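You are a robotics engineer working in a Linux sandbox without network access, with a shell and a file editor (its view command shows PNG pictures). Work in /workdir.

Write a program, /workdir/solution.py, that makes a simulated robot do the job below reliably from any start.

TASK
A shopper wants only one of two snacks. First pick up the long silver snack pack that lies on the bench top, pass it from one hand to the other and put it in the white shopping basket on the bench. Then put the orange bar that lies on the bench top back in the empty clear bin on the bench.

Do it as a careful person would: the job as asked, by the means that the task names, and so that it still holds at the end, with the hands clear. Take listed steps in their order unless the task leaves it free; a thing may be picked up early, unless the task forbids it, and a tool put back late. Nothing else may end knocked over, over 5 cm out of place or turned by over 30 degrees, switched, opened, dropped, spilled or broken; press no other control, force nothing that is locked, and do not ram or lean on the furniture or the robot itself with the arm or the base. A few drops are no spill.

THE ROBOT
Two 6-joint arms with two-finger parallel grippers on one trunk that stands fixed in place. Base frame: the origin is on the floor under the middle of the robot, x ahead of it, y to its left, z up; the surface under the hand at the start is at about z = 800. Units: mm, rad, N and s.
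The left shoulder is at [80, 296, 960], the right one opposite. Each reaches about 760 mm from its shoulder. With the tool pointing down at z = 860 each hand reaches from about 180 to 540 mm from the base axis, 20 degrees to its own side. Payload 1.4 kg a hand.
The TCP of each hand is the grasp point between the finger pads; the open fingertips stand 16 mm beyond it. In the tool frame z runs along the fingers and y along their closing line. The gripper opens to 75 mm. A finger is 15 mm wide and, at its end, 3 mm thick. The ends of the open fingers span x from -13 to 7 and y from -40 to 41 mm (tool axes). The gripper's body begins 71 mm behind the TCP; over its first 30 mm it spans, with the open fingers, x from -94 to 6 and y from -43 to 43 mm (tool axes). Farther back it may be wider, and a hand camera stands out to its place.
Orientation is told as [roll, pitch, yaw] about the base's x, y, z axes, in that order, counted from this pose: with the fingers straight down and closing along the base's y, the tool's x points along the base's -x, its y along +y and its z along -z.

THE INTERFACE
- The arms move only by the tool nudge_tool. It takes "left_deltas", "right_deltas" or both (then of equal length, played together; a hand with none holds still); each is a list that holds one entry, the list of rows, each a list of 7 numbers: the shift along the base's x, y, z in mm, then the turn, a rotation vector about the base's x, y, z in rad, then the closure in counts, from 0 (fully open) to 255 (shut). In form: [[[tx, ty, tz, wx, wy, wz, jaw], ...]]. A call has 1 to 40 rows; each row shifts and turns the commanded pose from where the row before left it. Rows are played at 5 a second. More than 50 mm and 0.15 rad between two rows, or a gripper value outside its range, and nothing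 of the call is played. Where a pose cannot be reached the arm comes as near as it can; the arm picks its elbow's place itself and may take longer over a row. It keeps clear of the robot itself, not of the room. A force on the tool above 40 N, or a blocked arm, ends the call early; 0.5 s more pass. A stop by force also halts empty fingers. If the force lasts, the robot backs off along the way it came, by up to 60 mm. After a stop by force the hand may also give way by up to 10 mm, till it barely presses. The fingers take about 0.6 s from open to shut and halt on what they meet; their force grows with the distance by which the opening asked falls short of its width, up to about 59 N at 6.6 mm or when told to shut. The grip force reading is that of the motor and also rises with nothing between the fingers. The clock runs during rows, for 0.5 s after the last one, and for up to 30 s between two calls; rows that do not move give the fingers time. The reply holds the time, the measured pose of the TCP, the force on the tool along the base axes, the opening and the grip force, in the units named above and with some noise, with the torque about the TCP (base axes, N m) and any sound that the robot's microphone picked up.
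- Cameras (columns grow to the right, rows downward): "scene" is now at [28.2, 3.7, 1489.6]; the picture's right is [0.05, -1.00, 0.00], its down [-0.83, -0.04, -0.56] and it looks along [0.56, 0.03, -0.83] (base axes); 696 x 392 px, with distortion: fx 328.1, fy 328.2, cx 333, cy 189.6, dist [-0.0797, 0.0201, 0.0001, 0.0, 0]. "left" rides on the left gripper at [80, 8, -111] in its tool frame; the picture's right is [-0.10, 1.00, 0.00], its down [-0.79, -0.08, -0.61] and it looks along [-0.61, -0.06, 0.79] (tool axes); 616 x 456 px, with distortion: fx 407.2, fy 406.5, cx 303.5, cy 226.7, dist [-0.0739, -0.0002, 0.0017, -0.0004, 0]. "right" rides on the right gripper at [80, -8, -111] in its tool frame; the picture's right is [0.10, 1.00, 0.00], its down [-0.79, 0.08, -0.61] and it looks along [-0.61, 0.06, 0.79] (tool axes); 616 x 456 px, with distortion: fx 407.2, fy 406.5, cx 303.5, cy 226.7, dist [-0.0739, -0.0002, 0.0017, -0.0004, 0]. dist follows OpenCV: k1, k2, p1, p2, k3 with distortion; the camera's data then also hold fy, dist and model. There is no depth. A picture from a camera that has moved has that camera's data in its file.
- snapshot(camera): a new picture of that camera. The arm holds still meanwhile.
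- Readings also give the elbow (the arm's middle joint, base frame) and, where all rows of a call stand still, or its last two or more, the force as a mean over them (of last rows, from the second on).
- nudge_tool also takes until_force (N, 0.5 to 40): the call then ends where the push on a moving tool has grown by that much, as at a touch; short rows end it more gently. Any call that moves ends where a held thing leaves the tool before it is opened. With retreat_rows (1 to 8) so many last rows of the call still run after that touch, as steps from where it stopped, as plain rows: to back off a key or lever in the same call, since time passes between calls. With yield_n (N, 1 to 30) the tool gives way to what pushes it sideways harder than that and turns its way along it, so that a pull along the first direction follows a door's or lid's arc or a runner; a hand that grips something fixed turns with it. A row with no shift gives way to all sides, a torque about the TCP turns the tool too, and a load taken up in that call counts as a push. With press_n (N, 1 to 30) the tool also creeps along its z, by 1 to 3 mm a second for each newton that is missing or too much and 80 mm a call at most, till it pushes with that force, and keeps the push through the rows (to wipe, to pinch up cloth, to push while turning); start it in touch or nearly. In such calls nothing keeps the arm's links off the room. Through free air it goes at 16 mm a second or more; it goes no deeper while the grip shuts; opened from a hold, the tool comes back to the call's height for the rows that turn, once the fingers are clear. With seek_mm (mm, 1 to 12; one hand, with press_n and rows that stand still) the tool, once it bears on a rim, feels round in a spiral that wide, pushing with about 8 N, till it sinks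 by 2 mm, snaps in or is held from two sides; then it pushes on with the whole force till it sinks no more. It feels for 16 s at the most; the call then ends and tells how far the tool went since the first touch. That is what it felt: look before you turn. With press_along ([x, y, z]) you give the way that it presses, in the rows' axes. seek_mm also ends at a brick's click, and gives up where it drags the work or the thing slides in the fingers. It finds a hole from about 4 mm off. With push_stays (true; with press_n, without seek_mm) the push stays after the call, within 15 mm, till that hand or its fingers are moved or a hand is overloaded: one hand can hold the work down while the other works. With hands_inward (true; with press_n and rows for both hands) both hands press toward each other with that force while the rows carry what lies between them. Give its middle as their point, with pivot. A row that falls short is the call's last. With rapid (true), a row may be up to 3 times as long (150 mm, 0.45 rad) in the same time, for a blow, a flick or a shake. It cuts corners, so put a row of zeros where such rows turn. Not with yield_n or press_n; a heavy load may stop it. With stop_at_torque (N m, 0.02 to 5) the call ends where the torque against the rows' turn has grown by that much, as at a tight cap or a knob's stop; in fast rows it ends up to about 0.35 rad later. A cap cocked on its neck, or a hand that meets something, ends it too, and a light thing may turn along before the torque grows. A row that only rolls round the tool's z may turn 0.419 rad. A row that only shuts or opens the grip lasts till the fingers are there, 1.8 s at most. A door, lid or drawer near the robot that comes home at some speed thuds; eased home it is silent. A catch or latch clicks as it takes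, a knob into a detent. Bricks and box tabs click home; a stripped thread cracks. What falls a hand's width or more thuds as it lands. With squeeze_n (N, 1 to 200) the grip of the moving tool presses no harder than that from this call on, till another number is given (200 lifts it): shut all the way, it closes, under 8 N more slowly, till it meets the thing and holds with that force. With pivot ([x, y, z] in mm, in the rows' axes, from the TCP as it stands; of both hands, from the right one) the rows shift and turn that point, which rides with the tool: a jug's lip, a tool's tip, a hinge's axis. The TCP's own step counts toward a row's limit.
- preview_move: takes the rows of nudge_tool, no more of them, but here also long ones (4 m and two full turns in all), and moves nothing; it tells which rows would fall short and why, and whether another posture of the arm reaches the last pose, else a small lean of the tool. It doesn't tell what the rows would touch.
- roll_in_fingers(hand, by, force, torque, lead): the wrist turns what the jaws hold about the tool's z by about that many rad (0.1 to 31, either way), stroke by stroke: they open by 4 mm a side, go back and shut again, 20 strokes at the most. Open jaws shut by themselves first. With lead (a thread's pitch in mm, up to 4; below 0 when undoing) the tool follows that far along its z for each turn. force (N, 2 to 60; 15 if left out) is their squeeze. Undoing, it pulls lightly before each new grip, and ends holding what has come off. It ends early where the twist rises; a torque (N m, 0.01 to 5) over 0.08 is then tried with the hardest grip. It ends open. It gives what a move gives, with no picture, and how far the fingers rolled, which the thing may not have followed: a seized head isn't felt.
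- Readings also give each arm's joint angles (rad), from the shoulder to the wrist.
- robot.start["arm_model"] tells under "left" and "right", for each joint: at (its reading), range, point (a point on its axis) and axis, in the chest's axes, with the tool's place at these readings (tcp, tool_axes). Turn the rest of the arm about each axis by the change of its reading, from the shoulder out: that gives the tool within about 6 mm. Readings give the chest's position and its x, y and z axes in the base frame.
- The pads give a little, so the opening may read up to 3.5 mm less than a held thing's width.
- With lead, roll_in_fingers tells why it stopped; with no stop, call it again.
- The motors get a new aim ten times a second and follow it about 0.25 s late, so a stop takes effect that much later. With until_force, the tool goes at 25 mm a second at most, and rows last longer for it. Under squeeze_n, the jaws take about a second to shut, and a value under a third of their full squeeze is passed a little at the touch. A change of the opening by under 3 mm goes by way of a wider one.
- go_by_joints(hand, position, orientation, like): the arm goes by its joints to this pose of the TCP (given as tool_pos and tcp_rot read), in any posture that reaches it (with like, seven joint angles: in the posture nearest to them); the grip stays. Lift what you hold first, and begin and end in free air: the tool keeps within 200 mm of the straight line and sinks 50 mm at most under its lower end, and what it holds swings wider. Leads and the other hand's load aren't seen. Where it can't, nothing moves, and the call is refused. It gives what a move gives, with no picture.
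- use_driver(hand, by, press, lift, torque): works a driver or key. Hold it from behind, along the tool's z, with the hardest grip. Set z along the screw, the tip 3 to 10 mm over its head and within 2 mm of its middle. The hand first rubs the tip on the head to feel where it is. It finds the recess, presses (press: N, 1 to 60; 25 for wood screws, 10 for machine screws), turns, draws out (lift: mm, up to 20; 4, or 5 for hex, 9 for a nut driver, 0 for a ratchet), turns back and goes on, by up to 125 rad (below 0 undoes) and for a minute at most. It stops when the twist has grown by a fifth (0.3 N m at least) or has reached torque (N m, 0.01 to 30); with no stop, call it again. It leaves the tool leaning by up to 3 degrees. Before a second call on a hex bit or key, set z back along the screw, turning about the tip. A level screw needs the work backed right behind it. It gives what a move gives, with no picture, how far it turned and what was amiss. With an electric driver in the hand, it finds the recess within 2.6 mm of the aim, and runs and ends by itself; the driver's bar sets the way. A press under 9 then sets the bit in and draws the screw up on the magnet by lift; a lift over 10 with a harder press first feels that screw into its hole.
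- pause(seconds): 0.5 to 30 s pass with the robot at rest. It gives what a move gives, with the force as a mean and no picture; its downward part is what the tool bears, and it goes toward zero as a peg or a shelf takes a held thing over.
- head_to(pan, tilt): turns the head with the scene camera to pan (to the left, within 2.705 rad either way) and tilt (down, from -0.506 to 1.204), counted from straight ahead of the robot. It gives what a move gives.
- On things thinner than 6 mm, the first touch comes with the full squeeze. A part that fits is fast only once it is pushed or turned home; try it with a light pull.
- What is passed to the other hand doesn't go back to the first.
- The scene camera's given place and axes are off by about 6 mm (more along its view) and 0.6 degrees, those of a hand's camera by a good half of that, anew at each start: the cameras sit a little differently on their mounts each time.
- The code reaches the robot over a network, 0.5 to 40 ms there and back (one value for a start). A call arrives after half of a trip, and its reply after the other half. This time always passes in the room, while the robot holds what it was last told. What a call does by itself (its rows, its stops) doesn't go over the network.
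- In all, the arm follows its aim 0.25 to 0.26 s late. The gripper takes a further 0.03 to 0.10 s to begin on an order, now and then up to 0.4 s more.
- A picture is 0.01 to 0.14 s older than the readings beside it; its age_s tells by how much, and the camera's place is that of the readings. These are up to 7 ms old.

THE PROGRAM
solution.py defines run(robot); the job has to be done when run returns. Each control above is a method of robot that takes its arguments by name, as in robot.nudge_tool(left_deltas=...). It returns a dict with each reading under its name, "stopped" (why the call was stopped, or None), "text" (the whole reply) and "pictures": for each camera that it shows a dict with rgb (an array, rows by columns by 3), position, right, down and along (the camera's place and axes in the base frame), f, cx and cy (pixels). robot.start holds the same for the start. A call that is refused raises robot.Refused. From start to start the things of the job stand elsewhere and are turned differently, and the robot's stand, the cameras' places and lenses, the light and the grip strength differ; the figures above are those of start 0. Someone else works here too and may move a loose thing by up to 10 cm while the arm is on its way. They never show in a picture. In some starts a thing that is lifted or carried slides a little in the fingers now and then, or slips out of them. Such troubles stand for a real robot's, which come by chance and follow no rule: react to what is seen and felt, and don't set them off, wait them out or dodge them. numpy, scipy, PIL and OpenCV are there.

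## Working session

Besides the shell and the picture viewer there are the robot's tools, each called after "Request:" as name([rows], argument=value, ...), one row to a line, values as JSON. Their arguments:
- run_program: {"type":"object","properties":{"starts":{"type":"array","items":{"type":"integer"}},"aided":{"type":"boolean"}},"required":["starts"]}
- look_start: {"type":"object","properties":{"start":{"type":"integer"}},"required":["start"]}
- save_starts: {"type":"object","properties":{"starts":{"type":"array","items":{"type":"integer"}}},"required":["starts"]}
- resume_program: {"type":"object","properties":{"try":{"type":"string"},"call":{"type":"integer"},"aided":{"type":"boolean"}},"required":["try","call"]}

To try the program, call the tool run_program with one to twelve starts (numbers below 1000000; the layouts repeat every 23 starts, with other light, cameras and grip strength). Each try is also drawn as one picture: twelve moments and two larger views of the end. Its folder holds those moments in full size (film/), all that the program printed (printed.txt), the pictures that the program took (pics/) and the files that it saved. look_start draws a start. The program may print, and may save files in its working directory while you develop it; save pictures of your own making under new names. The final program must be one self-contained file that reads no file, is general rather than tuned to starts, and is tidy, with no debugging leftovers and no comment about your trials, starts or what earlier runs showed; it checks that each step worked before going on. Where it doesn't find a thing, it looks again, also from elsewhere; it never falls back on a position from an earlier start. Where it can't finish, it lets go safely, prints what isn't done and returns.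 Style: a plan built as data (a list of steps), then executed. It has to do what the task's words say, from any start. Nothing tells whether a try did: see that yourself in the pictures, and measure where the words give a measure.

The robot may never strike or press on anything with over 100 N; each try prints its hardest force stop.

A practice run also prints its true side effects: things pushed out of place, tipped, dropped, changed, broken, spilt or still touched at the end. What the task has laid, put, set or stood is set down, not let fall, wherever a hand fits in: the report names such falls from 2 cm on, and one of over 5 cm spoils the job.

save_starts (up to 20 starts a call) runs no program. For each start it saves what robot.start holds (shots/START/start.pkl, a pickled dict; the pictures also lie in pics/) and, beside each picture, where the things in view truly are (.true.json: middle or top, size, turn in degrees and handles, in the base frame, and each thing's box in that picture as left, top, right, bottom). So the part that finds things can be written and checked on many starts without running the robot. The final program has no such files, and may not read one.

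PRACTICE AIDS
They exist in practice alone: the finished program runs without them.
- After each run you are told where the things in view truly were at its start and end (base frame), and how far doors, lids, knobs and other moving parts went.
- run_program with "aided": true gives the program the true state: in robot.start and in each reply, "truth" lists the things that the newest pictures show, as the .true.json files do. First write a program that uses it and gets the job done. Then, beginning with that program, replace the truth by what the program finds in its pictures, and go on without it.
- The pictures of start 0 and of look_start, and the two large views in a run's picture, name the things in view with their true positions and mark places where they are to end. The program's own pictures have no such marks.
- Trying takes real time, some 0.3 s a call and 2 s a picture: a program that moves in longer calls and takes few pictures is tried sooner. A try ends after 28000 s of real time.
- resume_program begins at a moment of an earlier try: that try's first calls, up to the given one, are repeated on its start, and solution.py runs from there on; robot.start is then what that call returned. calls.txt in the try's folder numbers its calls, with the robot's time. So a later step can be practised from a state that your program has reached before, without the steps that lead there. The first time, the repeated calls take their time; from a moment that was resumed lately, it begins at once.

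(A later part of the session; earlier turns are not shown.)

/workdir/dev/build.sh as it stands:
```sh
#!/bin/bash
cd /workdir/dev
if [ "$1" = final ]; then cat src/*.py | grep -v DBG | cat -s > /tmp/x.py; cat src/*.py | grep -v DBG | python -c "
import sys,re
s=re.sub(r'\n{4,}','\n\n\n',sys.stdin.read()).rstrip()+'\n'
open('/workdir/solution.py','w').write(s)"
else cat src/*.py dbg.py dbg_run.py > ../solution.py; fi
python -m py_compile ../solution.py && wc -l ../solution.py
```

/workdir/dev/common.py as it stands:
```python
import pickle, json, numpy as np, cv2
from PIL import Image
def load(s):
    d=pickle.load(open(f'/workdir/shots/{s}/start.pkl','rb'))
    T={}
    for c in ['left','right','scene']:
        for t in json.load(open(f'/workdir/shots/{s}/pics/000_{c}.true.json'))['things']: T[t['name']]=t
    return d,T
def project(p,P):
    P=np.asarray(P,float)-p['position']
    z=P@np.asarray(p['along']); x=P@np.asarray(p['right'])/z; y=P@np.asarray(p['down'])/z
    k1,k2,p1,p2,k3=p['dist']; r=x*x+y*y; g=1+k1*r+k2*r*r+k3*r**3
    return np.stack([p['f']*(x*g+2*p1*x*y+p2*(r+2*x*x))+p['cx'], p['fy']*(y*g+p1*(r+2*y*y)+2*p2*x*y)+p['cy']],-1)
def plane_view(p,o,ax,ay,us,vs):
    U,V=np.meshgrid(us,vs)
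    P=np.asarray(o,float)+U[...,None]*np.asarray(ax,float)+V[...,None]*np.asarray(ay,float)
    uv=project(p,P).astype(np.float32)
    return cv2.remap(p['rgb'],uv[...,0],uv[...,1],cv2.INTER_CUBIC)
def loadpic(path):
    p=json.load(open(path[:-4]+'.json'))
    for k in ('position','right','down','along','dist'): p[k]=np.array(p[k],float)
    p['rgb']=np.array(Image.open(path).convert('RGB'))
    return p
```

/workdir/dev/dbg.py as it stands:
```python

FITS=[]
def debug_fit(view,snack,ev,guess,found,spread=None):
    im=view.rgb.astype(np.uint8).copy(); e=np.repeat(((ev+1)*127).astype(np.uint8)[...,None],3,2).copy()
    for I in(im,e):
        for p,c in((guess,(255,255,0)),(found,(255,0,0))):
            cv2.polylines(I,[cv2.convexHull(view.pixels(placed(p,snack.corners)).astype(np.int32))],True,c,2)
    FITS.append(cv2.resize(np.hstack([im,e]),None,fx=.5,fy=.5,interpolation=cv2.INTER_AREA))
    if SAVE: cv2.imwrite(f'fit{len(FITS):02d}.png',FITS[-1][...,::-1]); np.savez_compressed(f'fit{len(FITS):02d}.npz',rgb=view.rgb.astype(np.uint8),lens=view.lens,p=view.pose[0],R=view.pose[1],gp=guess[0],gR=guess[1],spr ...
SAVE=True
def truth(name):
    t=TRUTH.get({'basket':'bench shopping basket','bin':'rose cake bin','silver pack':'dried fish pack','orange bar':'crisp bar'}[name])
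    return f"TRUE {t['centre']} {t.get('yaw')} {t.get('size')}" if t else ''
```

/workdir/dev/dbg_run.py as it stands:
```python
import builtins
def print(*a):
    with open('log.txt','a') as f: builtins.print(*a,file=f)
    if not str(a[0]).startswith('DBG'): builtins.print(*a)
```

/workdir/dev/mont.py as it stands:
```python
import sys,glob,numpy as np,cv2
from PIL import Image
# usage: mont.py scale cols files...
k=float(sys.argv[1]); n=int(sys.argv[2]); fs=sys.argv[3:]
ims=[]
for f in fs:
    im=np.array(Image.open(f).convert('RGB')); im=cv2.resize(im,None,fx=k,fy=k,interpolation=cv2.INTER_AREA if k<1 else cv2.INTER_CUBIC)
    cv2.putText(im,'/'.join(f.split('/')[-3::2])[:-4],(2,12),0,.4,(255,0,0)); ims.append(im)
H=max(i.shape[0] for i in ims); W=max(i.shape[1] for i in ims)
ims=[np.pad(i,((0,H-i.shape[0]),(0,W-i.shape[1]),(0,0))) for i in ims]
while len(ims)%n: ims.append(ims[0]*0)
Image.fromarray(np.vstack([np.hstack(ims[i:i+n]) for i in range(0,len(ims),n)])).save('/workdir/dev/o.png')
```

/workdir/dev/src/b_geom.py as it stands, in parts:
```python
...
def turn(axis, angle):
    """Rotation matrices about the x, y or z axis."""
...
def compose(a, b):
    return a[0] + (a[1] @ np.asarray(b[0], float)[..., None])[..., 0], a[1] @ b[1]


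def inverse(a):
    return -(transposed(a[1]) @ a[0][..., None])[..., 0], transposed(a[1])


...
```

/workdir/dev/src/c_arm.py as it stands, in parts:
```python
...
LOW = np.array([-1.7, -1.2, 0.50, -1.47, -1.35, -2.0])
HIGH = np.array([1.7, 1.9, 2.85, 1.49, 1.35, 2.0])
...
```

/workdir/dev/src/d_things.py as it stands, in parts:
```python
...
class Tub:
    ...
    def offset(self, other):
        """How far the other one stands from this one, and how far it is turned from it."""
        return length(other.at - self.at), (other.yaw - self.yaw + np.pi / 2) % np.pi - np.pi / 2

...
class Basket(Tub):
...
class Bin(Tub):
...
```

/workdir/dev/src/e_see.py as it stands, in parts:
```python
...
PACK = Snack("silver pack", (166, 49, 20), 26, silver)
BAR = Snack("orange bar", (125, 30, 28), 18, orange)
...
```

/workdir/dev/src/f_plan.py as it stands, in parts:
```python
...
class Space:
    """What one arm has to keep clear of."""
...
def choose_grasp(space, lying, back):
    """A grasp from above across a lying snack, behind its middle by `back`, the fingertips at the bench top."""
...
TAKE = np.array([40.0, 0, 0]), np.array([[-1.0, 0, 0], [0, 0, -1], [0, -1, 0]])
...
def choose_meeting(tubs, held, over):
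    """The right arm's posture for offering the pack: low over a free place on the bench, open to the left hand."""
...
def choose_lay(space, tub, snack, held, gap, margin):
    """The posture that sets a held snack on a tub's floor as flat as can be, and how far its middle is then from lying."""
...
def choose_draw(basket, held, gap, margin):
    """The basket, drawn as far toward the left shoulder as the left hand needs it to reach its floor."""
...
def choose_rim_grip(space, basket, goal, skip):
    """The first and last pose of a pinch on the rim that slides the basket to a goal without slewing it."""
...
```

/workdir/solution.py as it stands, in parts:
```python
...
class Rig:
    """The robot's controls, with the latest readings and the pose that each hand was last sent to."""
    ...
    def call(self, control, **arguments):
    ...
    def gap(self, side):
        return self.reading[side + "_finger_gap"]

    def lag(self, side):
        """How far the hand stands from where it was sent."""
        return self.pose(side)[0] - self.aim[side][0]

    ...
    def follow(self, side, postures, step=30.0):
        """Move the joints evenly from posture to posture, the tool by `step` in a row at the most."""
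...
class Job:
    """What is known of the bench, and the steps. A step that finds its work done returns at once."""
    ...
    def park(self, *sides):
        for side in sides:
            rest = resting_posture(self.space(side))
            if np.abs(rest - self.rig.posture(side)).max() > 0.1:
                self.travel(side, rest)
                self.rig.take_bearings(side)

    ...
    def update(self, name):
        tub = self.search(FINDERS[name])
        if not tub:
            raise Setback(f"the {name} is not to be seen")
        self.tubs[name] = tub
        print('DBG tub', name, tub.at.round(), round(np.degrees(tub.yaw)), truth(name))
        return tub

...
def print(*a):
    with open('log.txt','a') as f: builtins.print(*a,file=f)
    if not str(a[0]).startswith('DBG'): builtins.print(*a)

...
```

View /workdir/dev/o.png

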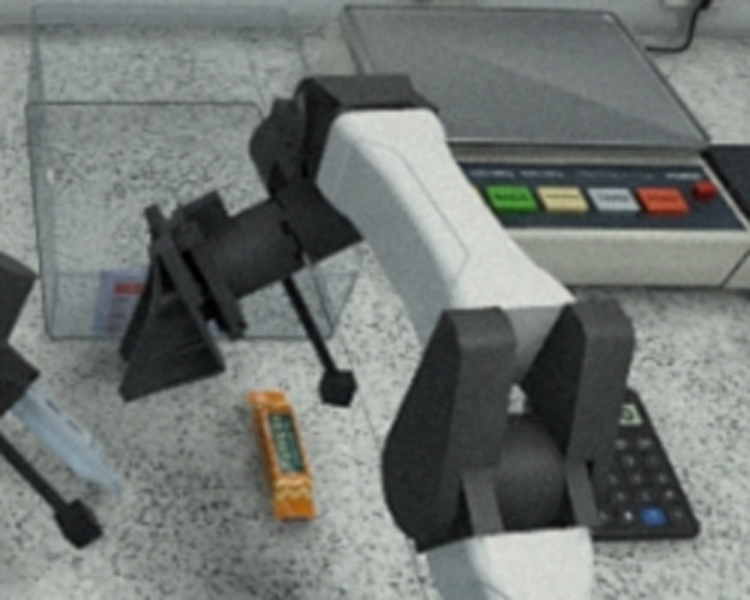

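View /workdir/runs/016_start45/film.png

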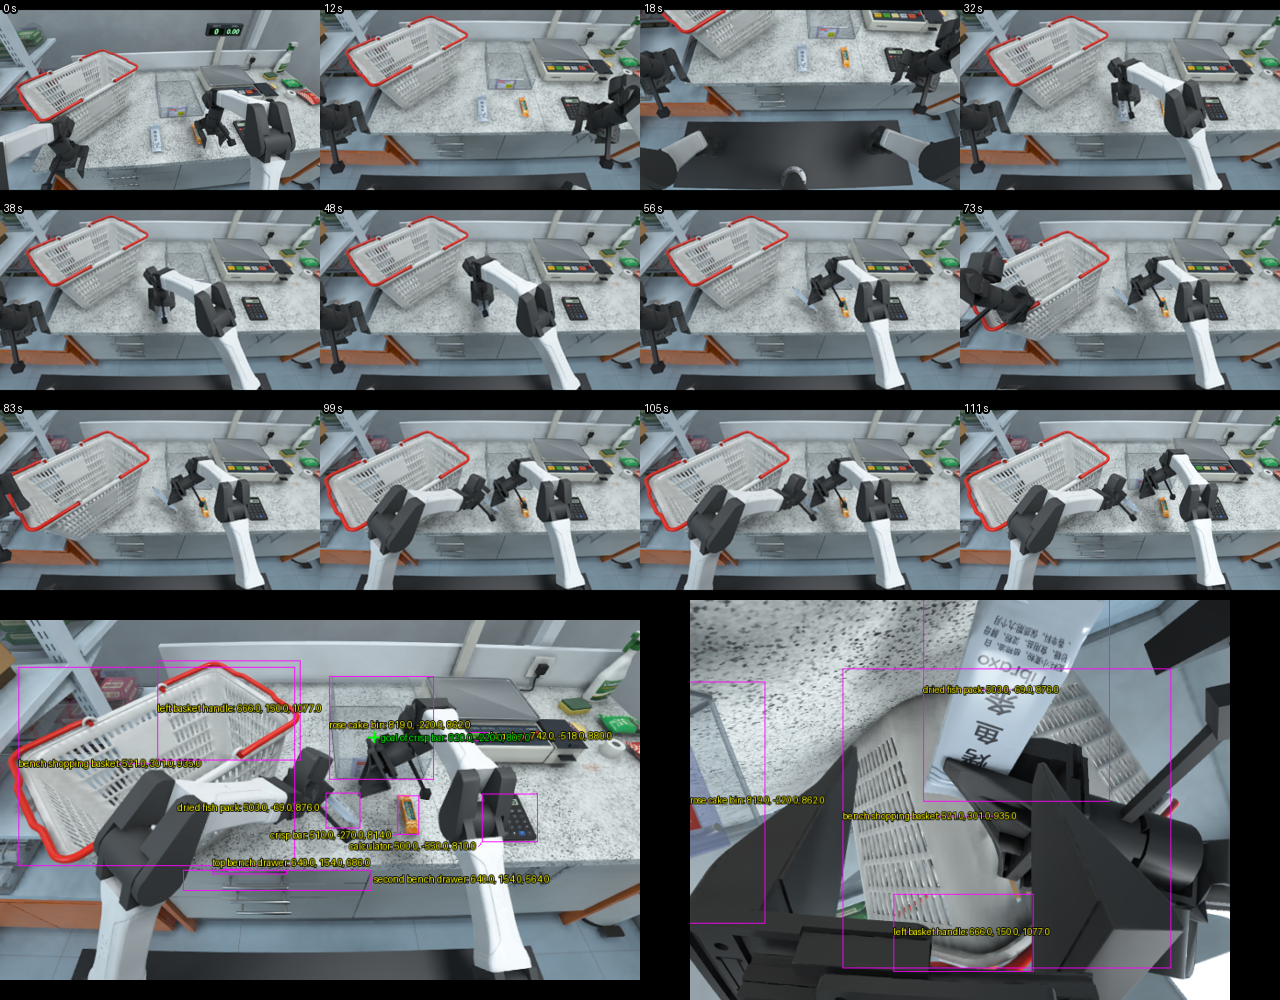

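```bash
cd /workdir/dev; cat > x4.py <<'EOF'

def run(robot):
    job=Job(robot); rig=job.rig
    job.update('basket'); job.park('right','left')
    def q():
        a=rig.reading['right_joint angles']; return np.array([a[0],a[1],a[3],a[4],np.pi/2-a[5],a[6]])
    for base,pitch in (([0,-0.3,1.5],1.49),([0,-0.1,2.0],-1.47)):
      for roll in (0,-1.1):
        for sw in (-1.35,-1.2,-1.0,-0.8,-0.6,-0.3,0,0.3,0.6,0.8,1.0,1.2,1.35):
            if pitch<0 and roll: continue
            try:
                rig.follow('right',[np.array(base+[pitch*0.7,sw,roll]),np.array(base+[pitch,sw,roll])])
                print('pitch',pitch,'swing',sw,'roll',roll,'->',q()[3:].round(2),np.round(rig.reading['right_wrist_force']),[l for l in rig.reading['text'].split('\n') if 'lean' in l or 'reach' in l])
                rig.follow('right',[np.array(base+[pitch*0.7,sw,roll])])
            except Setback as e: print(e)
EOF
./build.sh; cat x4.py >> ../solution.py
```

```text
1175 ../solution.py
```

Request:
run_program(starts=[45], aided=true)

```text
start 45: the program ran to its end; ended at 160 s after 83 calls; force stops 0; side effects: none; picture: runs/018_start45/film.png
truly, at the start (base frame, mm): dried fish pack middle [510.0, -50.0, 810.0], turned -90.0 degrees; bench shopping basket middle [705.0, 308.0, 935.0], turned 135.0 degrees; crisp bar middle [510.0, -270.0, 814.0], turned -90.0 degrees; rose cake bin middle [819.0, -220.0, 862.0], turned -90.0 degrees; calculator middle [500.0, -550.0, 810.0], turned -90.0 degrees; right basket handle middle [557.0, 457.0, 1077.0], turned to -0.0 degrees (shut 0.0, open 120.0); top bench drawer middle [640.0, 154.0, 686.0], slid to 0.0 (shut 0.0, open 455.0)
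truly, at the end (base frame, mm): dried fish pack middle [510.0, -50.0, 810.0], turned -90.0 degrees; bench shopping basket middle [705.0, 308.0, 935.0], turned 135.0 degrees; crisp bar middle [510.0, -270.0, 814.0], turned -90.0 degrees; rose cake bin middle [819.0, -220.0, 862.0], turned -90.0 degrees; right basket handle middle [557.0, 457.0, 1077.0], turned to -0.0 degrees (shut 0.0, open 120.0)
truly, parts that move: right basket handle turns from 0 (shut) to 120 (open) degrees: -0 at the start, -0 to -0 on the way, -0 at the end; top bench drawer slides from 0 (shut) to 455 (open) mm: 0 at the start, 0 to 0 on the way, 0 at the end
] [2. 1. 0.] []
pitch 1.49 swing -0.8 roll 0 -> [ 1.49 -0.8   0.  ] [ 0. -0.  1.] []
pitch 1.49 swing -0.6 roll 0 -> [ 1.48 -0.6   0.  ] [ 0.  1. -1.] []
pitch 1.49 swing -0.3 roll 0 -> [ 1.48 -0.31  0.  ] [ 1. -0. -1.] []
pitch 1.49 swing 0 roll 0 -> [ 1.48 -0.    0.  ] [ 2. -0.  2.] []
pitch 1.49 swing 0.3 roll 0 -> [ 1.49  0.3  -0.  ] [-0. -0. -1.] []
pitch 1.49 swing 0.6 roll 0 -> [1.48 0.59 0.  ] [ 0. -0. -0.] []
pitch 1.49 swing 0.8 roll 0 -> [1.48 0.8  0.  ] [ 2. -2.  2.] []
pitch 1.49 swing 1.0 roll 0 -> [1.48 0.99 0.  ] [ 0. -0.  1.] []
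pitch 1.49 swing 1.2 roll 0 -> [1.48 1.19 0.  ] [1. 1. 2.] []
pitch 1.49 swing 1.35 roll 0 -> [1.48 1.34 0.01] [ 1. -1.  1.] []
pitch 1.49 swing -1.35 roll -1.1 -> [ 1.45 -1.34 -1.11] [2. 2. 4.] []
pitch 1.49 swing -1.2 roll -1.1 -> [ 1.48 -1.2  -1.09] [-0. -2. -1.] []
pitch 1.49 swing -1.0 roll -1.1 -> [ 1.48 -1.   -1.1 ] [-0. -1. -2.] []
pitch 1.49 swing -0.8 roll -1.1 -> [ 1.48 -0.8  -1.1 ] [ 0. -0.  1.] []
pitch 1.49 swing -0.6 roll -1.1 -> [ 1.48 -0.6  -1.1 ] [0. 0. 1.] []
pitch 1.49 swing -0.3 roll -1.1 -> [ 1.48 -0.3  -1.1 ] [ 2. -2.  2.] []
pitch 1.49 swing 0 roll -1.1 -> [ 1.48 -0.   -1.1 ] [1. 0. 1.] []
pitch 1.49 swing 0.3 roll -1.1 -> [ 1.48  0.3  -1.09] [ 4. -3.  6.] []
pitch 1.49 swing 0.6 roll -1.1 -> [ 1.47  0.6  -1.1 ] [ 2. -1.  4.] []
pitch 1.49 swing 0.8 roll -1.1 -> [ 1.48  0.79 -1.1 ] [ 0.  1. -0.] []
pitch 1.49 swing 1.0 roll -1.1 -> [ 1.48  0.99 -1.09] [ 1. -0. -1.] []
pitch 1.49 swing 1.2 roll -1.1 -> [ 1.46  1.19 -1.08] [ 3. -2.  3.] []
pitch 1.49 swing 1.35 roll -1.1 -> [ 1.47  1.34 -1.09] [ 1. -1.  1.] []
pitch -1.47 swing -1.35 roll 0 -> [-1.48 -1.35 -0.01] [-1. -0. -2.] []
pitch -1.47 swing -1.2 roll 0 -> [-1.49 -1.21 -0.01] [-2.  1. -2.] []
pitch -1.47 swing -1.0 roll 0 -> [-1.48 -1.01 -0.  ] [-2.  0. -1.] []
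pitch -1.47 swing -0.8 roll 0 -> [-1.47 -0.81  0.  ] [ 1.  1. -1.] []
pitch -1.47 swing -0.6 roll 0 -> [-1.47 -0.61  0.  ] [-0.  0. -1.] []
pitch -1.47 swing -0.3 roll 0 -> [-1.47 -0.3   0.  ] [ 0.  1. -0.] []
pitch -1.47 swing 0 roll 0 -> [-1.47 -0.01  0.  ] [-2.  0. -1.] []
pitch -1.47 swing 0.3 roll 0 -> [-1.46  0.29  0.  ] [ 1. -0.  1.] []
pitch -1.47 swing 0.6 roll 0 -> [-1.48  0.59  0.  ] [ 1. -1.  0.] []
pitch -1.47 swing 0.8 roll 0 -> [-1.47  0.79 -0.  ] [1. 0. 1.] []
pitch -1.47 swing 1.0 roll 0 -> [-1.46  1.    0.  ] [ 3. -1.  2.] []
pitch -1.47 swing 1.2 roll 0 -> [-1.46  1.19 -0.  ] [ 1.  0. -1.] []
pitch -1.47 swing 1.35 roll 0 -> [-1.44  1.34 -0.02] [ 4. -2.  1.] []
```

```bash
cd /workdir/dev; cat > x4.py <<'EOF'

def run(robot):
    job=Job(robot); rig=job.rig
    job.update('basket'); job.park('right','left')
    def q():
        a=rig.reading['right_joint angles']; return np.array([a[0],a[1],a[3],a[4],np.pi/2-a[5],a[6]])
    for base,pitch in (([0,-0.3,1.5],1.49),([0.06,0.7,0.8],1.49)):
      for roll in (-1.09,):
        o=[]
        for sw in np.arange(0.9,1.3,0.025):
            try:
                rig.follow('right',[np.array(base+[pitch*0.7,sw,roll]),np.array(base+[pitch,sw,roll])])
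                o.append(f'{sw:.3f}:{q()[3]:.2f}')
                rig.follow('right',[np.array(base+[pitch*0.7,sw,roll])])
            except Setback as e: print(e)
        print(*o)
EOF
./build.sh; cat x4.py >> ../solution.py
```

```text
1175 ../solution.py
```

Request:
run_program(starts=[45], aided=true)

```text
start 45: the program ran to its end; ended at 121 s after 69 calls; force stops 0; side effects: none; picture: runs/019_start45/film.png
truly, at the start (base frame, mm): dried fish pack middle [510.0, -50.0, 810.0], turned -90.0 degrees; bench shopping basket middle [705.0, 308.0, 935.0], turned 135.0 degrees; crisp bar middle [510.0, -270.0, 814.0], turned -90.0 degrees; rose cake bin middle [819.0, -220.0, 862.0], turned -90.0 degrees; calculator middle [500.0, -550.0, 810.0], turned -90.0 degrees; right basket handle middle [557.0, 457.0, 1077.0], turned to -0.0 degrees (shut 0.0, open 120.0); top bench drawer middle [640.0, 154.0, 686.0], slid to 0.0 (shut 0.0, open 455.0)
truly, at the end (base frame, mm): dried fish pack middle [510.0, -50.0, 810.0], turned -90.0 degrees; bench shopping basket middle [705.0, 308.0, 935.0], turned 135.0 degrees; crisp bar middle [510.0, -270.0, 814.0], turned -90.0 degrees; rose cake bin middle [819.0, -220.0, 862.0], turned -90.0 degrees; right basket handle middle [557.0, 457.0, 1077.0], turned to -0.0 degrees (shut 0.0, open 120.0); left basket handle middle [853.0, 159.0, 1077.0], turned to -0.0 degrees (shut 0.0, open 120.0); bars key middle [742.0, -468.0, 880.0], slid to -0.0 (shut 0.0, open 3.0)
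truly, parts that move: right basket handle turns from 0 (shut) to 120 (open) degrees: -0 at the start, -0 to -0 on the way, -0 at the end; top bench drawer slides from 0 (shut) to 455 (open) mm: 0 at the start, 0 to 0 on the way, 0 at the end; left basket handle turns from 0 (shut) to 120 (open) degrees: -0 at the start, -0 to -0 on the way, -0 at the end; bars key slides from 0 (shut) to 3 (open) mm: -0 at the start, -0 to -0 on the way, -0 at the end
0.900:1.49 0.925:1.48 0.950:1.49 0.975:1.48 1.000:1.48 1.025:1.49 1.050:1.49 1.075:1.49 1.100:1.48 1.125:1.49 1.150:1.49 1.175:1.48 1.200:1.48 1.225:1.48 1.250:1.47 1.275:1.48
0.900:1.38 0.925:1.38 0.950:1.38 0.975:1.37 1.000:1.38 1.025:1.38 1.050:1.38 1.075:1.38 1.100:1.38 1.125:1.38 1.150:1.38 1.175:1.38 1.200:1.38 1.225:1.38 1.250:1.38 1.275:1.38
```

```bash
cd /workdir/dev; cat > x4.py <<'EOF'

def run(robot):
    job=Job(robot); rig=job.rig
    job.update('basket'); job.park('right','left')
    def q():
        a=rig.reading['right_joint angles']; return np.array([a[0],a[1],a[3],a[4],np.pi/2-a[5],a[6]])
    for base,sw,roll in (([0,0.7,0.8],1,-1.09),([0,0.7,0.8],0,0),([0,0.3,0.8],0,0),([0,0,0.8],0,0),([0,0.3,1.0],0,0),([0,0.3,1.2],0,0),([0,0.3,0.6],0,0),([0,0.3,1.5],0,0)):
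        for pitch in (1.2,1.35,1.49):
            try:
                rig.follow('right',[np.array(base+[pitch,sw,roll])])
                print(base,pitch,sw,q().round(2),np.round(rig.reading['right_wrist_force']),rig.reading['right_moment'],[l for l in rig.reading['text'].split('\n') if 'lean' in l or 'reach' in l])
            except Setback as e: print(e)
        rig.follow('right',[np.array(base+[1.0,sw,roll])])
EOF
./build.sh; cat x4.py >> ../solution.py
```

```text
1175 ../solution.py
```

Request:
run_program(starts=[45], aided=true)

```text
start 45: the program ran to its end; ended at 65 s after 37 calls; force stops 0; side effects: none; picture: runs/020_start45/film.png
truly, at the start (base frame, mm): dried fish pack middle [510.0, -50.0, 810.0], turned -90.0 degrees; bench shopping basket middle [705.0, 308.0, 935.0], turned 135.0 degrees; crisp bar middle [510.0, -270.0, 814.0], turned -90.0 degrees; rose cake bin middle [819.0, -220.0, 862.0], turned -90.0 degrees; calculator middle [500.0, -550.0, 810.0], turned -90.0 degrees; right basket handle middle [557.0, 457.0, 1077.0], turned to -0.0 degrees (shut 0.0, open 120.0); top bench drawer middle [640.0, 154.0, 686.0], slid to 0.0 (shut 0.0, open 455.0)
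truly, at the end (base frame, mm): dried fish pack middle [510.0, -50.0, 810.0], turned -90.0 degrees; bench shopping basket middle [705.0, 308.0, 935.0], turned 135.0 degrees; crisp bar middle [510.0, -270.0, 814.0], turned -90.0 degrees; rose cake bin middle [819.0, -220.0, 862.0], turned -90.0 degrees; calculator middle [500.0, -550.0, 810.0], turned -90.0 degrees; right basket handle middle [557.0, 457.0, 1077.0], turned to -0.0 degrees (shut 0.0, open 120.0); crackers key middle [742.0, -567.0, 880.0], slid to -0.0 (shut 0.0, open 3.0)
truly, parts that move: right basket handle turns from 0 (shut) to 120 (open) degrees: -0 at the start, -0 to -0 on the way, -0 at the end; top bench drawer slides from 0 (shut) to 455 (open) mm: 0 at the start, 0 to 0 on the way, 0 at the end; left basket handle turns from 0 (shut) to 120 (open) degrees: -0 at the start, -0 to -0 on the way, -0 at the end; print key slides from 0 (shut) to 3 (open) mm: -0 at the start, -0 to -0 on the way, -0 at the end; crackers key slides from 0 (shut) to 3 (open) mm: -0 at the start, -0 to -0 on the way, -0 at the end
[0, 0.7, 0.8] 1.2 1 [-0.    0.69  0.83  1.19  0.99 -1.09] [-9.  1. -5.] [-0.02, -0.03, -0.04] []
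[0, 0.7, 0.8] 1.35 1 [-0.    0.7   0.8   1.35  0.99 -1.09] [ 0. -1.  1.] [-0.07, 0.01, -0.02] []
[0, 0.7, 0.8] 1.49 1 [-0.    0.7   0.79  1.38  0.99 -1.1 ] [-8.  4. -6.] [-0.07, -0.89, -0.03] []
[0, 0.7, 0.8] 1.2 0 [ 0.   0.7  0.8  1.2  0.  -0. ] [-7.  0. -4.] [0.06, -0.02, 0.04] []
[0, 0.7, 0.8] 1.35 0 [-0.    0.7   0.82  1.34  0.   -0.  ] [6. 0. 2.] [-0.03, -0.01, 0.02] []
[0, 0.7, 0.8] 1.49 0 [ 0.    0.7   0.79  1.37  0.   -0.  ] [ 5. -0. -0.] [-0.02, -0.78, 0.04] []
[0, 0.3, 0.8] 1.2 0 [-0.    0.31  0.8   1.19  0.   -0.  ] [ 3. -1.  3.] [0.02, -0.02, -0.03] []
[0, 0.3, 0.8] 1.35 0 [-0.    0.3   0.8   1.35  0.   -0.  ] [-2.  0. -4.] [0.0, -0.07, 0.0] []
[0, 0.3, 0.8] 1.49 0 [-0.    0.3   0.81  1.44  0.   -0.  ] [-0.  1. -1.] [-0.01, -0.34, 0.01] []
[0, 0, 0.8] 1.2 0 [-0.    0.    0.8   1.2   0.01  0.  ] [ 0. -3. -2.] [0.01, -0.05, 0.04] []
[0, 0, 0.8] 1.35 0 [-0.    0.    0.8   1.34  0.01 -0.  ] [ 2. -1.  5.] [0.01, -0.06, 0.02] []
[0, 0, 0.8] 1.49 0 [-0.    0.    0.8   1.48  0.   -0.  ] [ 0. -1. -4.] [-0.01, -0.1, 0.04] []
[0, 0.3, 1.0] 1.2 0 [ 0.    0.29  1.    1.19 -0.   -0.  ] [-7.  0. -6.] [0.02, -0.08, 0.0] []
[0, 0.3, 1.0] 1.35 0 [ 0.    0.29  1.    1.35 -0.   -0.  ] [0. 0. 0.] [-0.02, 0.02, -0.04] []
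[0, 0.3, 1.0] 1.49 0 [ 0.    0.3   1.    1.44 -0.   -0.  ] [-2. -0. -4.] [0.02, -0.36, 0.04] []
[0, 0.3, 1.2] 1.2 0 [ 0.    0.3   1.2   1.19 -0.   -0.  ] [ 3. -1.  2.] [-0.01, 0.0, -0.02] []
[0, 0.3, 1.2] 1.35 0 [ 0.    0.3   1.2   1.35 -0.    0.  ] [ 4. -1.  2.] [0.0, -0.01, 0.01] []
[0, 0.3, 1.2] 1.49 0 [ 0.    0.3   1.2   1.45 -0.   -0.  ] [3. 0. 2.] [-0.01, -0.27, -0.03] []
[0, 0.3, 0.6] 1.2 0 [0.   0.3  0.58 1.21 0.   0.  ] [ 4. -0.  6.] [-0.03, 0.06, 0.0] []
[0, 0.3, 0.6] 1.35 0 [-0.    0.3   0.58  1.36  0.    0.  ] [-5.  0. -8.] [0.02, -0.09, -0.02] []
[0, 0.3, 0.6] 1.49 0 [ 0.    0.31  0.58  1.42 -0.    0.  ] [ 6. -2.  6.] [0.03, -0.47, 0.05] []
[0, 0.3, 1.5] 1.2 0 [ 0.    0.31  1.49  1.2  -0.   -0.  ] [4. 0. 1.] [0.0, -0.01, -0.03] []
[0, 0.3, 1.5] 1.35 0 [ 0.    0.31  1.49  1.36 -0.    0.  ] [ 1. -0.  0.] [0.03, -0.04, 0.02] []
[0, 0.3, 1.5] 1.49 0 [ 0.    0.31  1.49  1.45 -0.    0.  ] [ 2. -0.  1.] [-0.01, -0.28, 0.01] []
```

```bash
cd /workdir; cat runs/020_start45/printed.txt; grep -v "^DBG.*gap [0-9.]* $" runs/019_start45/log.txt | cut -c1-200| tail -5; tail -8 runs/019_start45/log.txt | cut -c1-200
```

```text
[0, 0.7, 0.8] 1.2 1 [-0.    0.69  0.83  1.19  0.99 -1.09] [-9.  1. -5.] [-0.02, -0.03, -0.04] []
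[0, 0.7, 0.8] 1.35 1 [-0.    0.7   0.8   1.35  0.99 -1.09] [ 0. -1.  1.] [-0.07, 0.01, -0.02] []
[0, 0.7, 0.8] 1.49 1 [-0.    0.7   0.79  1.38  0.99 -1.1 ] [-8.  4. -6.] [-0.07, -0.89, -0.03] []
[0, 0.7, 0.8] 1.2 0 [ 0.   0.7  0.8  1.2  0.  -0. ] [-7.  0. -4.] [0.06, -0.02, 0.04] []
[0, 0.7, 0.8] 1.35 0 [-0.    0.7   0.82  1.34  0.   -0.  ] [6. 0. 2.] [-0.03, -0.01, 0.02] []
[0, 0.7, 0.8] 1.49 0 [ 0.    0.7   0.79  1.37  0.   -0.  ] [ 5. -0. -0.] [-0.02, -0.78, 0.04] []
[0, 0.3, 0.8] 1.2 0 [-0.    0.31  0.8   1.19  0.   -0.  ] [ 3. -1.  3.] [0.02, -0.02, -0.03] []
[0, 0.3, 0.8] 1.35 0 [-0.    0.3   0.8   1.35  0.   -0.  ] [-2.  0. -4.] [0.0, -0.07, 0.0] []
[0, 0.3, 0.8] 1.49 0 [-0.    0.3   0.81  1.44  0.   -0.  ] [-0.  1. -1.] [-0.01, -0.34, 0.01] []
[0, 0, 0.8] 1.2 0 [-0.    0.    0.8   1.2   0.01  0.  ] [ 0. -3. -2.] [0.01, -0.05, 0.04] []
[0, 0, 0.8] 1.35 0 [-0.    0.    0.8   1.34  0.01 -0.  ] [ 2. -1.  5.] [0.01, -0.06, 0.02] []
[0, 0, 0.8] 1.49 0 [-0.    0.    0.8   1.48  0.   -0.  ] [ 0. -1. -4.] [-0.01, -0.1, 0.04] []
[0, 0.3, 1.0] 1.2 0 [ 0.    0.29  1.    1.19 -0.   -0.  ] [-7.  0. -6.] [0.02, -0.08, 0.0] []
[0, 0.3, 1.0] 1.35 0 [ 0.    0.29  1.    1.35 -0.   -0.  ] [0. 0. 0.] [-0.02, 0.02, -0.04] []
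[0, 0.3, 1.0] 1.49 0 [ 0.    0.3   1.    1.44 -0.   -0.  ] [-2. -0. -4.] [0.02, -0.36, 0.04] []
[0, 0.3, 1.2] 1.2 0 [ 0.    0.3   1.2   1.19 -0.   -0.  ] [ 3. -1.  2.] [-0.01, 0.0, -0.02] []
[0, 0.3, 1.2] 1.35 0 [ 0.    0.3   1.2   1.35 -0.    0.  ] [ 4. -1.  2.] [0.0, -0.01, 0.01] []
[0, 0.3, 1.2] 1.49 0 [ 0.    0.3   1.2   1.45 -0.   -0.  ] [3. 0. 2.] [-0.01, -0.27, -0.03] []
[0, 0.3, 0.6] 1.2 0 [0.   0.3  0.58 1.21 0.   0.  ] [ 4. -0.  6.] [-0.03, 0.06, 0.0] []
[0, 0.3, 0.6] 1.35 0 [-0.    0.3   0.58  1.36  0.    0.  ] [-5.  0. -8.] [0.02, -0.09, -0.02] []
[0, 0.3, 0.6] 1.49 0 [ 0.    0.31  0.58  1.42 -0.    0.  ] [ 6. -2.  6.] [0.03, -0.47, 0.05] []
[0, 0.3, 1.5] 1.2 0 [ 0.    0.31  1.49  1.2  -0.   -0.  ] [4. 0. 1.] [0.0, -0.01, -0.03] []
[0, 0.3, 1.5] 1.35 0 [ 0.    0.31  1.49  1.36 -0.    0.  ] [ 1. -0.  0.] [0.03, -0.04, 0.02] []
[0, 0.3, 1.5] 1.49 0 [ 0.    0.31  1.49  1.45 -0.    0.  ] [ 2. -0.  1.] [-0.01, -0.28, 0.01] []
DBG tub basket [704. 314. 800.] 135 TRUE [705.0, 308.0, 935.0] 135.0 [496.0, 336.0, 271.0]
DBG route left 0 [10. 45.] 10
0.900:1.49 0.925:1.48 0.950:1.49 0.975:1.48 1.000:1.48 1.025:1.49 1.050:1.49 1.075:1.49 1.100:1.48 1.125:1.49 1.150:1.49 1.175:1.48 1.200:1.48 1.225:1.48 1.250:1.47 1.275:1.48
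0.900:1.38 0.925:1.38 0.950:1.38 0.975:1.37 1.000:1.38 1.025:1.38 1.050:1.38 1.075:1.38 1.100:1.38 1.125:1.38 1.150:1.38 1.175:1.38 1.200:1.38 1.225:1.38 1.250:1.38 1.275:1.38
DBG 111.3 right [ 558. -130. 1086.] lag [-2. -1. -1.] F [-5.  1. -3.] gap 74.9 
DBG 113.0 right [ 505. -131. 1069.] lag [19. -0. -2.] F [4. 2. 0.] gap 74.9 
DBG 114.5 right [ 557. -127. 1087.] lag [-1. -1. -2.] F [-4.  1. -3.] gap 74.9 
DBG 116.2 right [ 505. -128. 1072.] lag [19.  0. -3.] F [ 4.  3. -1.] gap 74.9 
DBG 117.7 right [ 556. -125. 1091.] lag [-0. -1. -2.] F [-4.  2. -2.] gap 74.9 
DBG 119.4 right [ 506. -128. 1082.] lag [22. -1.  4.] F [-9.  8. -5.] gap 74.9 
DBG 120.9 right [ 553. -122. 1090.] lag [-1. -0. -6.] F [-4.  1. -3.] gap 74.9 
0.900:1.38 0.925:1.38 0.950:1.38 0.975:1.37 1.000:1.38 1.025:1.38 1.050:1.38 1.075:1.38 1.100:1.38 1.125:1.38 1.150:1.38 1.175:1.38 1.200:1.38 1.225:1.38 1.250:1.38 1.275:1.38
```

```bash
cd /workdir/dev; nproc; cat > t12.py <<'EOF'
import os; os.environ['OMP_NUM_THREADS']='1'; os.environ['OPENBLAS_NUM_THREADS']='1'
from lib import *
import lib,sys
from multiprocessing import Pool
LOW[2]=float(sys.argv[1]); HIGH[3]=float(sys.argv[2])
def one(s):
    L=[]; lib.print=lambda *a:L.append(a)
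    d,T=load(s); b=T['bench shopping basket']; B=Basket(*b['centre'][:2],np.radians(b['yaw'])); n=T['rose cake bin']; N=Bin(*n['centre'][:2],np.radians(n['yaw']+90))
    o=[s]
    try:
        p=T['dried fish pack']; ly=(np.array(p['centre']),turn(2,np.radians(p['yaw']+90)))
        g=choose_grasp(Space('right',[B,N]),ly,35); o+=['G',L[-1][2],L[-1][4]]
        if ly[1][:,0]@g[1][:,0]>0: ly=ly[0],ly[1]@turn(2,np.pi)
        held=compose(inverse(g),ly)
        near=choose_draw(B,inverse(TAKE),42,25); o+=['draw',L[-1][1],round(choose_lay(Space('left',[near]),near,PACK,inverse(TAKE),42,25)[1])]
        choose_meeting([near,N],held,ly[0]); o+=['meet',L[-1][2][0]-(ly[0][0]-135,0,0),L[-1][4],L[-1][5]]
        if B.offset(near)[0]:
            choose_rim_grip(Space('left',[B,N]),B,near,0); o+=['rim',*L[-1][2:5],L[-1][5][2:4]]
        bl=(ly[0]+(0,-220,4),ly[1]); g=choose_grasp(Space('right',[B,N]),bl,20); held=compose(inverse(g),bl)
        q,h=choose_lay(Space('right',[B,N]),N,BAR,held,52,18); o+=['bin',N.at[:2],round(h),q[1:4]]
    except Setback as e: o.append(str(e))
    return ' '.join(map(str,o))
print('\n'.join(Pool(4).map(one,range(23))))
EOF
cat lib.py; python t12.py 0.5 1.49; python t12.py 0.75 1.35
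```

```text
2
from common import *
import time,io,contextlib,glob,sys
exec(''.join(open(f).read() for f in sorted(glob.glob('/workdir/dev/src/*.py'))))
def ang(a,b,m=180): return (np.degrees(a)-b+m/2)%m-m/2
def report(v,T,what='bnpr'):
    f=io.StringIO(); o=''
    with contextlib.redirect_stdout(f):
        if 'b' in what:
            B=find_basket(v); b=T['bench shopping basket']
            o+=' basket '+(f"{(B.at-b['centre'])[:2].round()} {ang(B.yaw,b['yaw']):.0f}" if B else 'none')
        if 'n' in what:
            B=find_bin(v); b=T['rose cake bin']
            o+=' bin '+(f"{(B.at-b['centre'])[:2].round()} {ang(B.yaw,b['yaw']+90,360):.0f}" if B else 'none')
        for S,n,k in((PACK,'dried fish pack','p'),(BAR,'crisp bar','r')):
          if k in what:
            P=find_snack(v,S); b=T[n]
            o+=' | '+(f"{(P[0]-b['centre'])[:2].round()} {ang(np.arctan2(P[1][1,0],P[1][0,0]),0):.0f}" if P else 'none')
    return o+str([round(float(l.split()[-1]),3) for l in f.getvalue().splitlines()])
exec(open('/workdir/dev/dbg.py').read()); SAVE=False
def sheet(ims,n=3,k=.75):
    ims=[cv2.resize(i,None,fx=k,fy=k,interpolation=cv2.INTER_AREA) for i in ims]
    while len(ims)%n: ims.append(ims[0]*0)
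    Image.fromarray(np.vstack([np.hstack(ims[i:i+n]) for i in range(0,len(ims),n)])).save('/workdir/dev/o.png')
0 G 0.35 52.0 draw 90 15 meet [135.   0. 889.] [40.] [0.] rim 0.3 -0.3 19.0 [1.56 1.19] bin [ 742. -163.] 6 [1.27 0.5  0.99]
1 G 0.35 106.0 draw 240 15 meet [ 135. -142.  913.] [40.] [0.] rim -0.15 -0.5 22.0 [0.83 1.26] bin [ 771. -215.] 4 [1.26 0.51 0.86]
2 G 0.35 52.0 draw 210 15 meet [137. -56. 905.] [41.] [0.] rim -0.45 -0.0 4.0 [0.93 1.24] bin [ 669. -170.] -1 [0.88 1.19 0.72]
3 G 0.35 52.0 draw 150 14 meet [135.  -0. 903.] [40.] [0.] rim 0.35 -0.0 5.0 [1.2  1.28] bin [ 688. -169.] -1 [1.   0.97 0.83]
4 G 0.35 62.0 draw 180 13 meet [ 135. -149.  926.] [40.] [0.] rim -0.35 0.1 16.0 [1.21 1.26] bin [ 725. -283.] 2 [1.25 0.5  1.04]
5 G 0.35 106.0 draw 90 21 meet [135. -50. 890.] [40.] [0.] rim -0.25 -0.3 19.0 [1.32 1.27] bin [ 723. -231.] 3 [1.25 0.5  1.09]
6 G 0.35 81.0 draw 180 13 meet [135. -43. 906.] [40.] [0.] rim 0.35 0.1 15.0 [1.18 1.27] bin [ 787. -178.] 16 [1.28 0.5  0.69]
7 G 0.35 91.0 draw 240 15 meet [ 135. -166.  936.] [40.] [0.] rim 0.45 0.2 4.0 [0.76 1.25] bin [ 790. -260.] 8 [1.3  0.5  0.72]
8 G 0.35 81.0 draw 240 16 meet [135. -50. 908.] [40.] [0.] rim -0.4 -0.4 20.0 [1.39 1.03] bin [ 695. -254.] 1 [1.23 0.52 1.1 ]
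9 G 0.35 74.0 draw 120 15 meet [ 136. -156.  906.] [40.] [0.] rim -0.3 0.2 11.0 [1.43 1.23] bin [ 794. -200.] 12 [1.28 0.5  0.72]
10 G 0.35 94.0 draw 30 14 meet [135. -50. 906.] [40.] [0.] rim -0.35 -0.0 1.0 [1.65 1.25] bin [ 719. -220.] -1 [1.23 0.53 1.04]
11 G 0.35 82.0 draw 150 14 meet [ 135. -125.  924.] [40.] [0.] rim -0.35 0.1 3.0 [1.21 1.26] bin [ 688. -318.] 1 [1.24 0.51 1.03]
12 G 0.35 106.0 draw 180 13 meet [ 137. -100.  906.] [40.] [0.] rim -0.35 0.1 0.0 [1.2  1.25] bin [ 790. -191.] 11 [1.27 0.5  0.77]
13 G 0.35 73.0 draw 120 15 meet [ 135. -150.  907.] [40.] [0.] rim 0.3 0.2 2.0 [1.33 1.27] bin [ 684. -280.] -1 [1.1  0.79 0.93]
14 G 0.35 52.0 draw 90 14 meet [137. -22. 891.] [40.] [0.] rim -0.35 0.1 12.0 [1.62 1.2 ] bin [ 669. -170.] 1 [1.24 0.5  1.1 ]
15 G 0.35 102.0 draw 240 15 meet [ 135. -133.  891.] [40.] [0.] rim 0.2 -0.5 5.0 [0.95 1.24] bin [ 769. -270.] 6 [1.26 0.5  0.88]
16 G 0.35 87.0 draw 180 15 meet [ 135. -112.  907.] [40.] [0.] rim 0.35 0.1 12.0 [1.14 1.27] bin [ 723. -234.] 2 [1.26 0.5  0.95]
17 G 0.35 50.0 draw 0 14 meet [135. -10. 906.] [40.] [0.] bin [ 672. -188.] 1 [1.24 0.51 1.05]
18 G 0.35 62.0 draw 90 15 meet [135. -35. 907.] [40.] [0.] rim -0.3 -0.2 17.0 [1.37 1.26] bin [ 772. -170.] 5 [1.26 0.52 0.81]
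19 G 0.35 90.0 draw 270 15 meet [ 135. -149.  906.] [40.] [0.] rim 0.5 0.3 20.0 [0.68 1.16] bin [ 687. -251.] 1 [1.24 0.51 1.17]
20 G 0.55 17.0 draw 60 15 meet [ 145. -197.  968.] [41.] [0.] rim -0.35 -0.0 20.0 [1.61 1.23] bin [ 768. -222.] 16 [1.27 0.5  0.82]
21 G 0.55 27.0 draw 150 13 meet [ 135. -169.  936.] [40.] [0.] rim -0.4 -0.0 12.0 [1.51 1.17] bin [ 719. -220.] -1 [1.18 0.62 0.99]
22 G 0.35 102.0 draw 180 15 meet [135. -70. 898.] [40.] [0.] rim 0.2 -0.4 3.0 [1.11 1.26] bin [ 819. -220.] 30 [1.29 0.5  0.55]
0 G 0.35 52.0 draw 90 15 meet [135.  -0. 889.] [40.] [0.] rim 0.4 -0.4 19.0 [1.72 1.02] bin [ 742. -163.] 7 [1.15 0.75 0.79]
1 G 0.35 106.0 draw 240 15 meet [ 136. -151.  907.] [40.] [0.] rim -0.25 -0.5 22.0 [0.98 1.14] bin [ 771. -215.] 9 [1.13 0.76 0.72]
2 G 0.35 52.0 draw 210 15 meet [137. -51. 905.] [40.] [0.] rim -0.5 -0.0 4.0 [1.05 1.13] bin [ 669. -170.] -1 [0.98 1.02 0.81]
3 G 0.35 52.0 draw 150 14 meet [135.  -0. 904.] [40.] [0.] rim -0.5 -0.0 5.0 [1.43 1.04] bin [ 688. -169.] -1 [1.11 0.77 0.94]
4 G 0.35 62.0 draw 180 13 meet [ 135. -141.  928.] [40.] [0.] rim 0.45 -0.2 19.0 [1.25 1.11] bin [ 725. -283.] 2 [1.13 0.75 0.93]
5 G 0.35 106.0 draw 120 15 meet [135. -50. 889.] [40.] [0.] rim -0.4 -0.3 19.0 [1.52 1.08] bin [ 723. -231.] -1 [1.11 0.77 0.93]
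6 G 0.35 81.0 draw 210 13 meet [135. -52. 907.] [40.] [0.] rim -0.5 -0.2 19.0 [1.31 1.03] bin [ 787. -178.] 23 [1.16 0.75 0.49]
7 G 0.35 91.0 draw 240 17 meet [ 135. -172.  940.] [40.] [0.] rim 0.5 0.2 4.0 [0.91 1.13] bin [ 790. -260.] 9 [1.2  0.75 0.5 ]
8 G 0.35 81.0 draw 180 14 meet [135. -50. 898.] [40.] [0.] rim -0.4 -0.4 20.0 [1.39 1.03] bin [ 695. -254.] 1 [1.12 0.75 0.94]
9 G 0.35 74.0 draw 120 15 meet [ 135. -105.  895.] [40.] [0.] rim 0.4 -0.3 11.0 [1.45 1.1 ] bin [ 794. -200.] 20 [1.15 0.75 0.51]
10 G 0.35 94.0 draw 30 14 meet [135. -50. 904.] [40.] [0.] rim -0.45 -0.1 1.0 [1.77 1.12] bin [ 719. -220.] 0 [1.12 0.75 0.91]
11 G 0.35 82.0 draw 150 14 meet [ 136. -113.  917.] [40.] [0.] rim -0.45 0.1 3.0 [1.38 1.09] bin [ 688. -318.] 1 [1.11 0.76 0.92]
12 G 0.35 106.0 draw 180 13 meet [ 138. -100.  906.] [40.] [0.] rim 0.45 -0.2 0.0 [1.25 1.11] bin [ 790. -191.] 14 [1.16 0.75 0.55]
13 G 0.35 73.0 draw 120 15 meet [ 135. -151.  907.] [40.] [0.] rim -0.45 -0.1 2.0 [1.41 1.11] bin [ 684. -280.] -1 [0.9  1.15 0.76]
14 G 0.35 52.0 draw 120 14 meet [ 136. -113.  904.] [40.] [0.] rim 0.5 -0.2 12.0 [1.7 1. ] bin [ 669. -170.] -1 [0.88 1.19 0.72]
15 G 0.35 102.0 draw 210 14 meet [ 135. -152.  901.] [40.] [0.] rim 0.35 -0.4 5.0 [1.06 1.14] bin [ 769. -270.] 7 [1.17 0.75 0.61]
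16 G 0.35 87.0 draw 150 15 meet [ 135. -107.  907.] [40.] [0.] rim 0.4 0.2 12.0 [1.28 1.13] bin [ 723. -234.] 3 [1.13 0.75 0.82]
17 G 0.35 50.0 draw 0 14 meet [136. -33. 903.] [40.] [0.] bin [ 672. -188.] 2 [1.12 0.75 0.96]
18 G 0.35 62.0 draw 90 15 meet [135. -28. 908.] [40.] [0.] rim -0.4 -0.3 17.0 [1.55 1.08] bin [ 772. -170.] 9 [1.15 0.77 0.58]
19 G 0.35 90.0 draw 270 15 meet [ 135. -147.  907.] [40.] [0.] rim 0.55 0.3 20.0 [0.84 1.04] bin [ 687. -251.] -1 [0.98 1.01 0.81]
20 G 0.55 17.0 draw 60 15 meet [ 135. -153. 1044.] [41.] [0.] rim -0.45 0.1 20.0 [1.75 1.08] bin [ 768. -222.] 9 [1.16 0.75 0.68]
21 G 0.55 27.0 draw 120 13 meet [ 139. -165.  942.] [40.] [0.] rim 0.45 -0.2 12.0 [1.53 1.07] bin [ 719. -220.] 2 [1.13 0.75 0.93]
22 G 0.35 102.0 draw 150 15 meet [135. -50. 894.] [40.] [0.] rim 0.3 -0.4 3.0 [1.25 1.14] bin [ 819. -220.] 38 [1.17 0.75 0.33]
```

```bash
cd /workdir/dev; python mont.py 1 2 ../runs/015_start45/fit1[3-9].png ../runs/015_start45/fit20.png
```

```text
(no output)
```

View /workdir/dev/o.png

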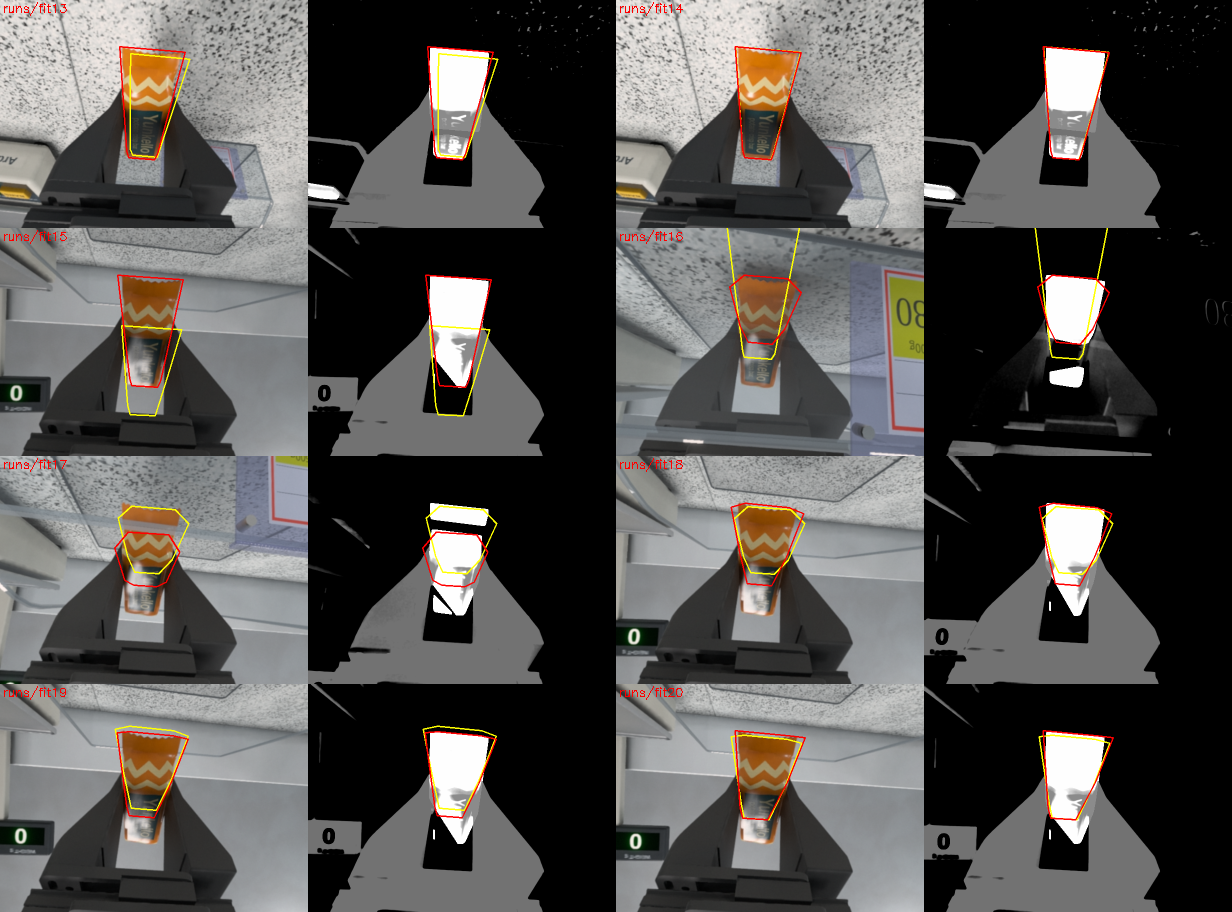

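```bash
cd /workdir/dev; cat > x4.py <<'EOF'

def run(robot):
    def t(r): return [l for l in r['text'].split('\n') if not l.startswith(('left','chest','head','right_m','right_e'))]
    rig=Rig(robot); rig.opening['right']=0
    r=robot.snapshot(camera='right'); print(list(r))
    r=robot.start
    print(t(robot.preview_move(right_deltas=[[[0,0,0,0,0,0,255]]])))
    r=rig.call('go_by_joints',hand='right',position=r['right_tool_pos'],orientation=r['right_tcp_rot'],like=r['right_joint angles'])
    print(t(r))
    rig.follow('right',[np.array([-0.5,-0.45,2.1,1.1,0,0])],20)
    print(rig.lag('right'),rig.gap('right'),rig.reading['right_finger_force'])
EOF
./build.sh; cat x4.py >> ../solution.py
```

```text
1175 ../solution.py
```

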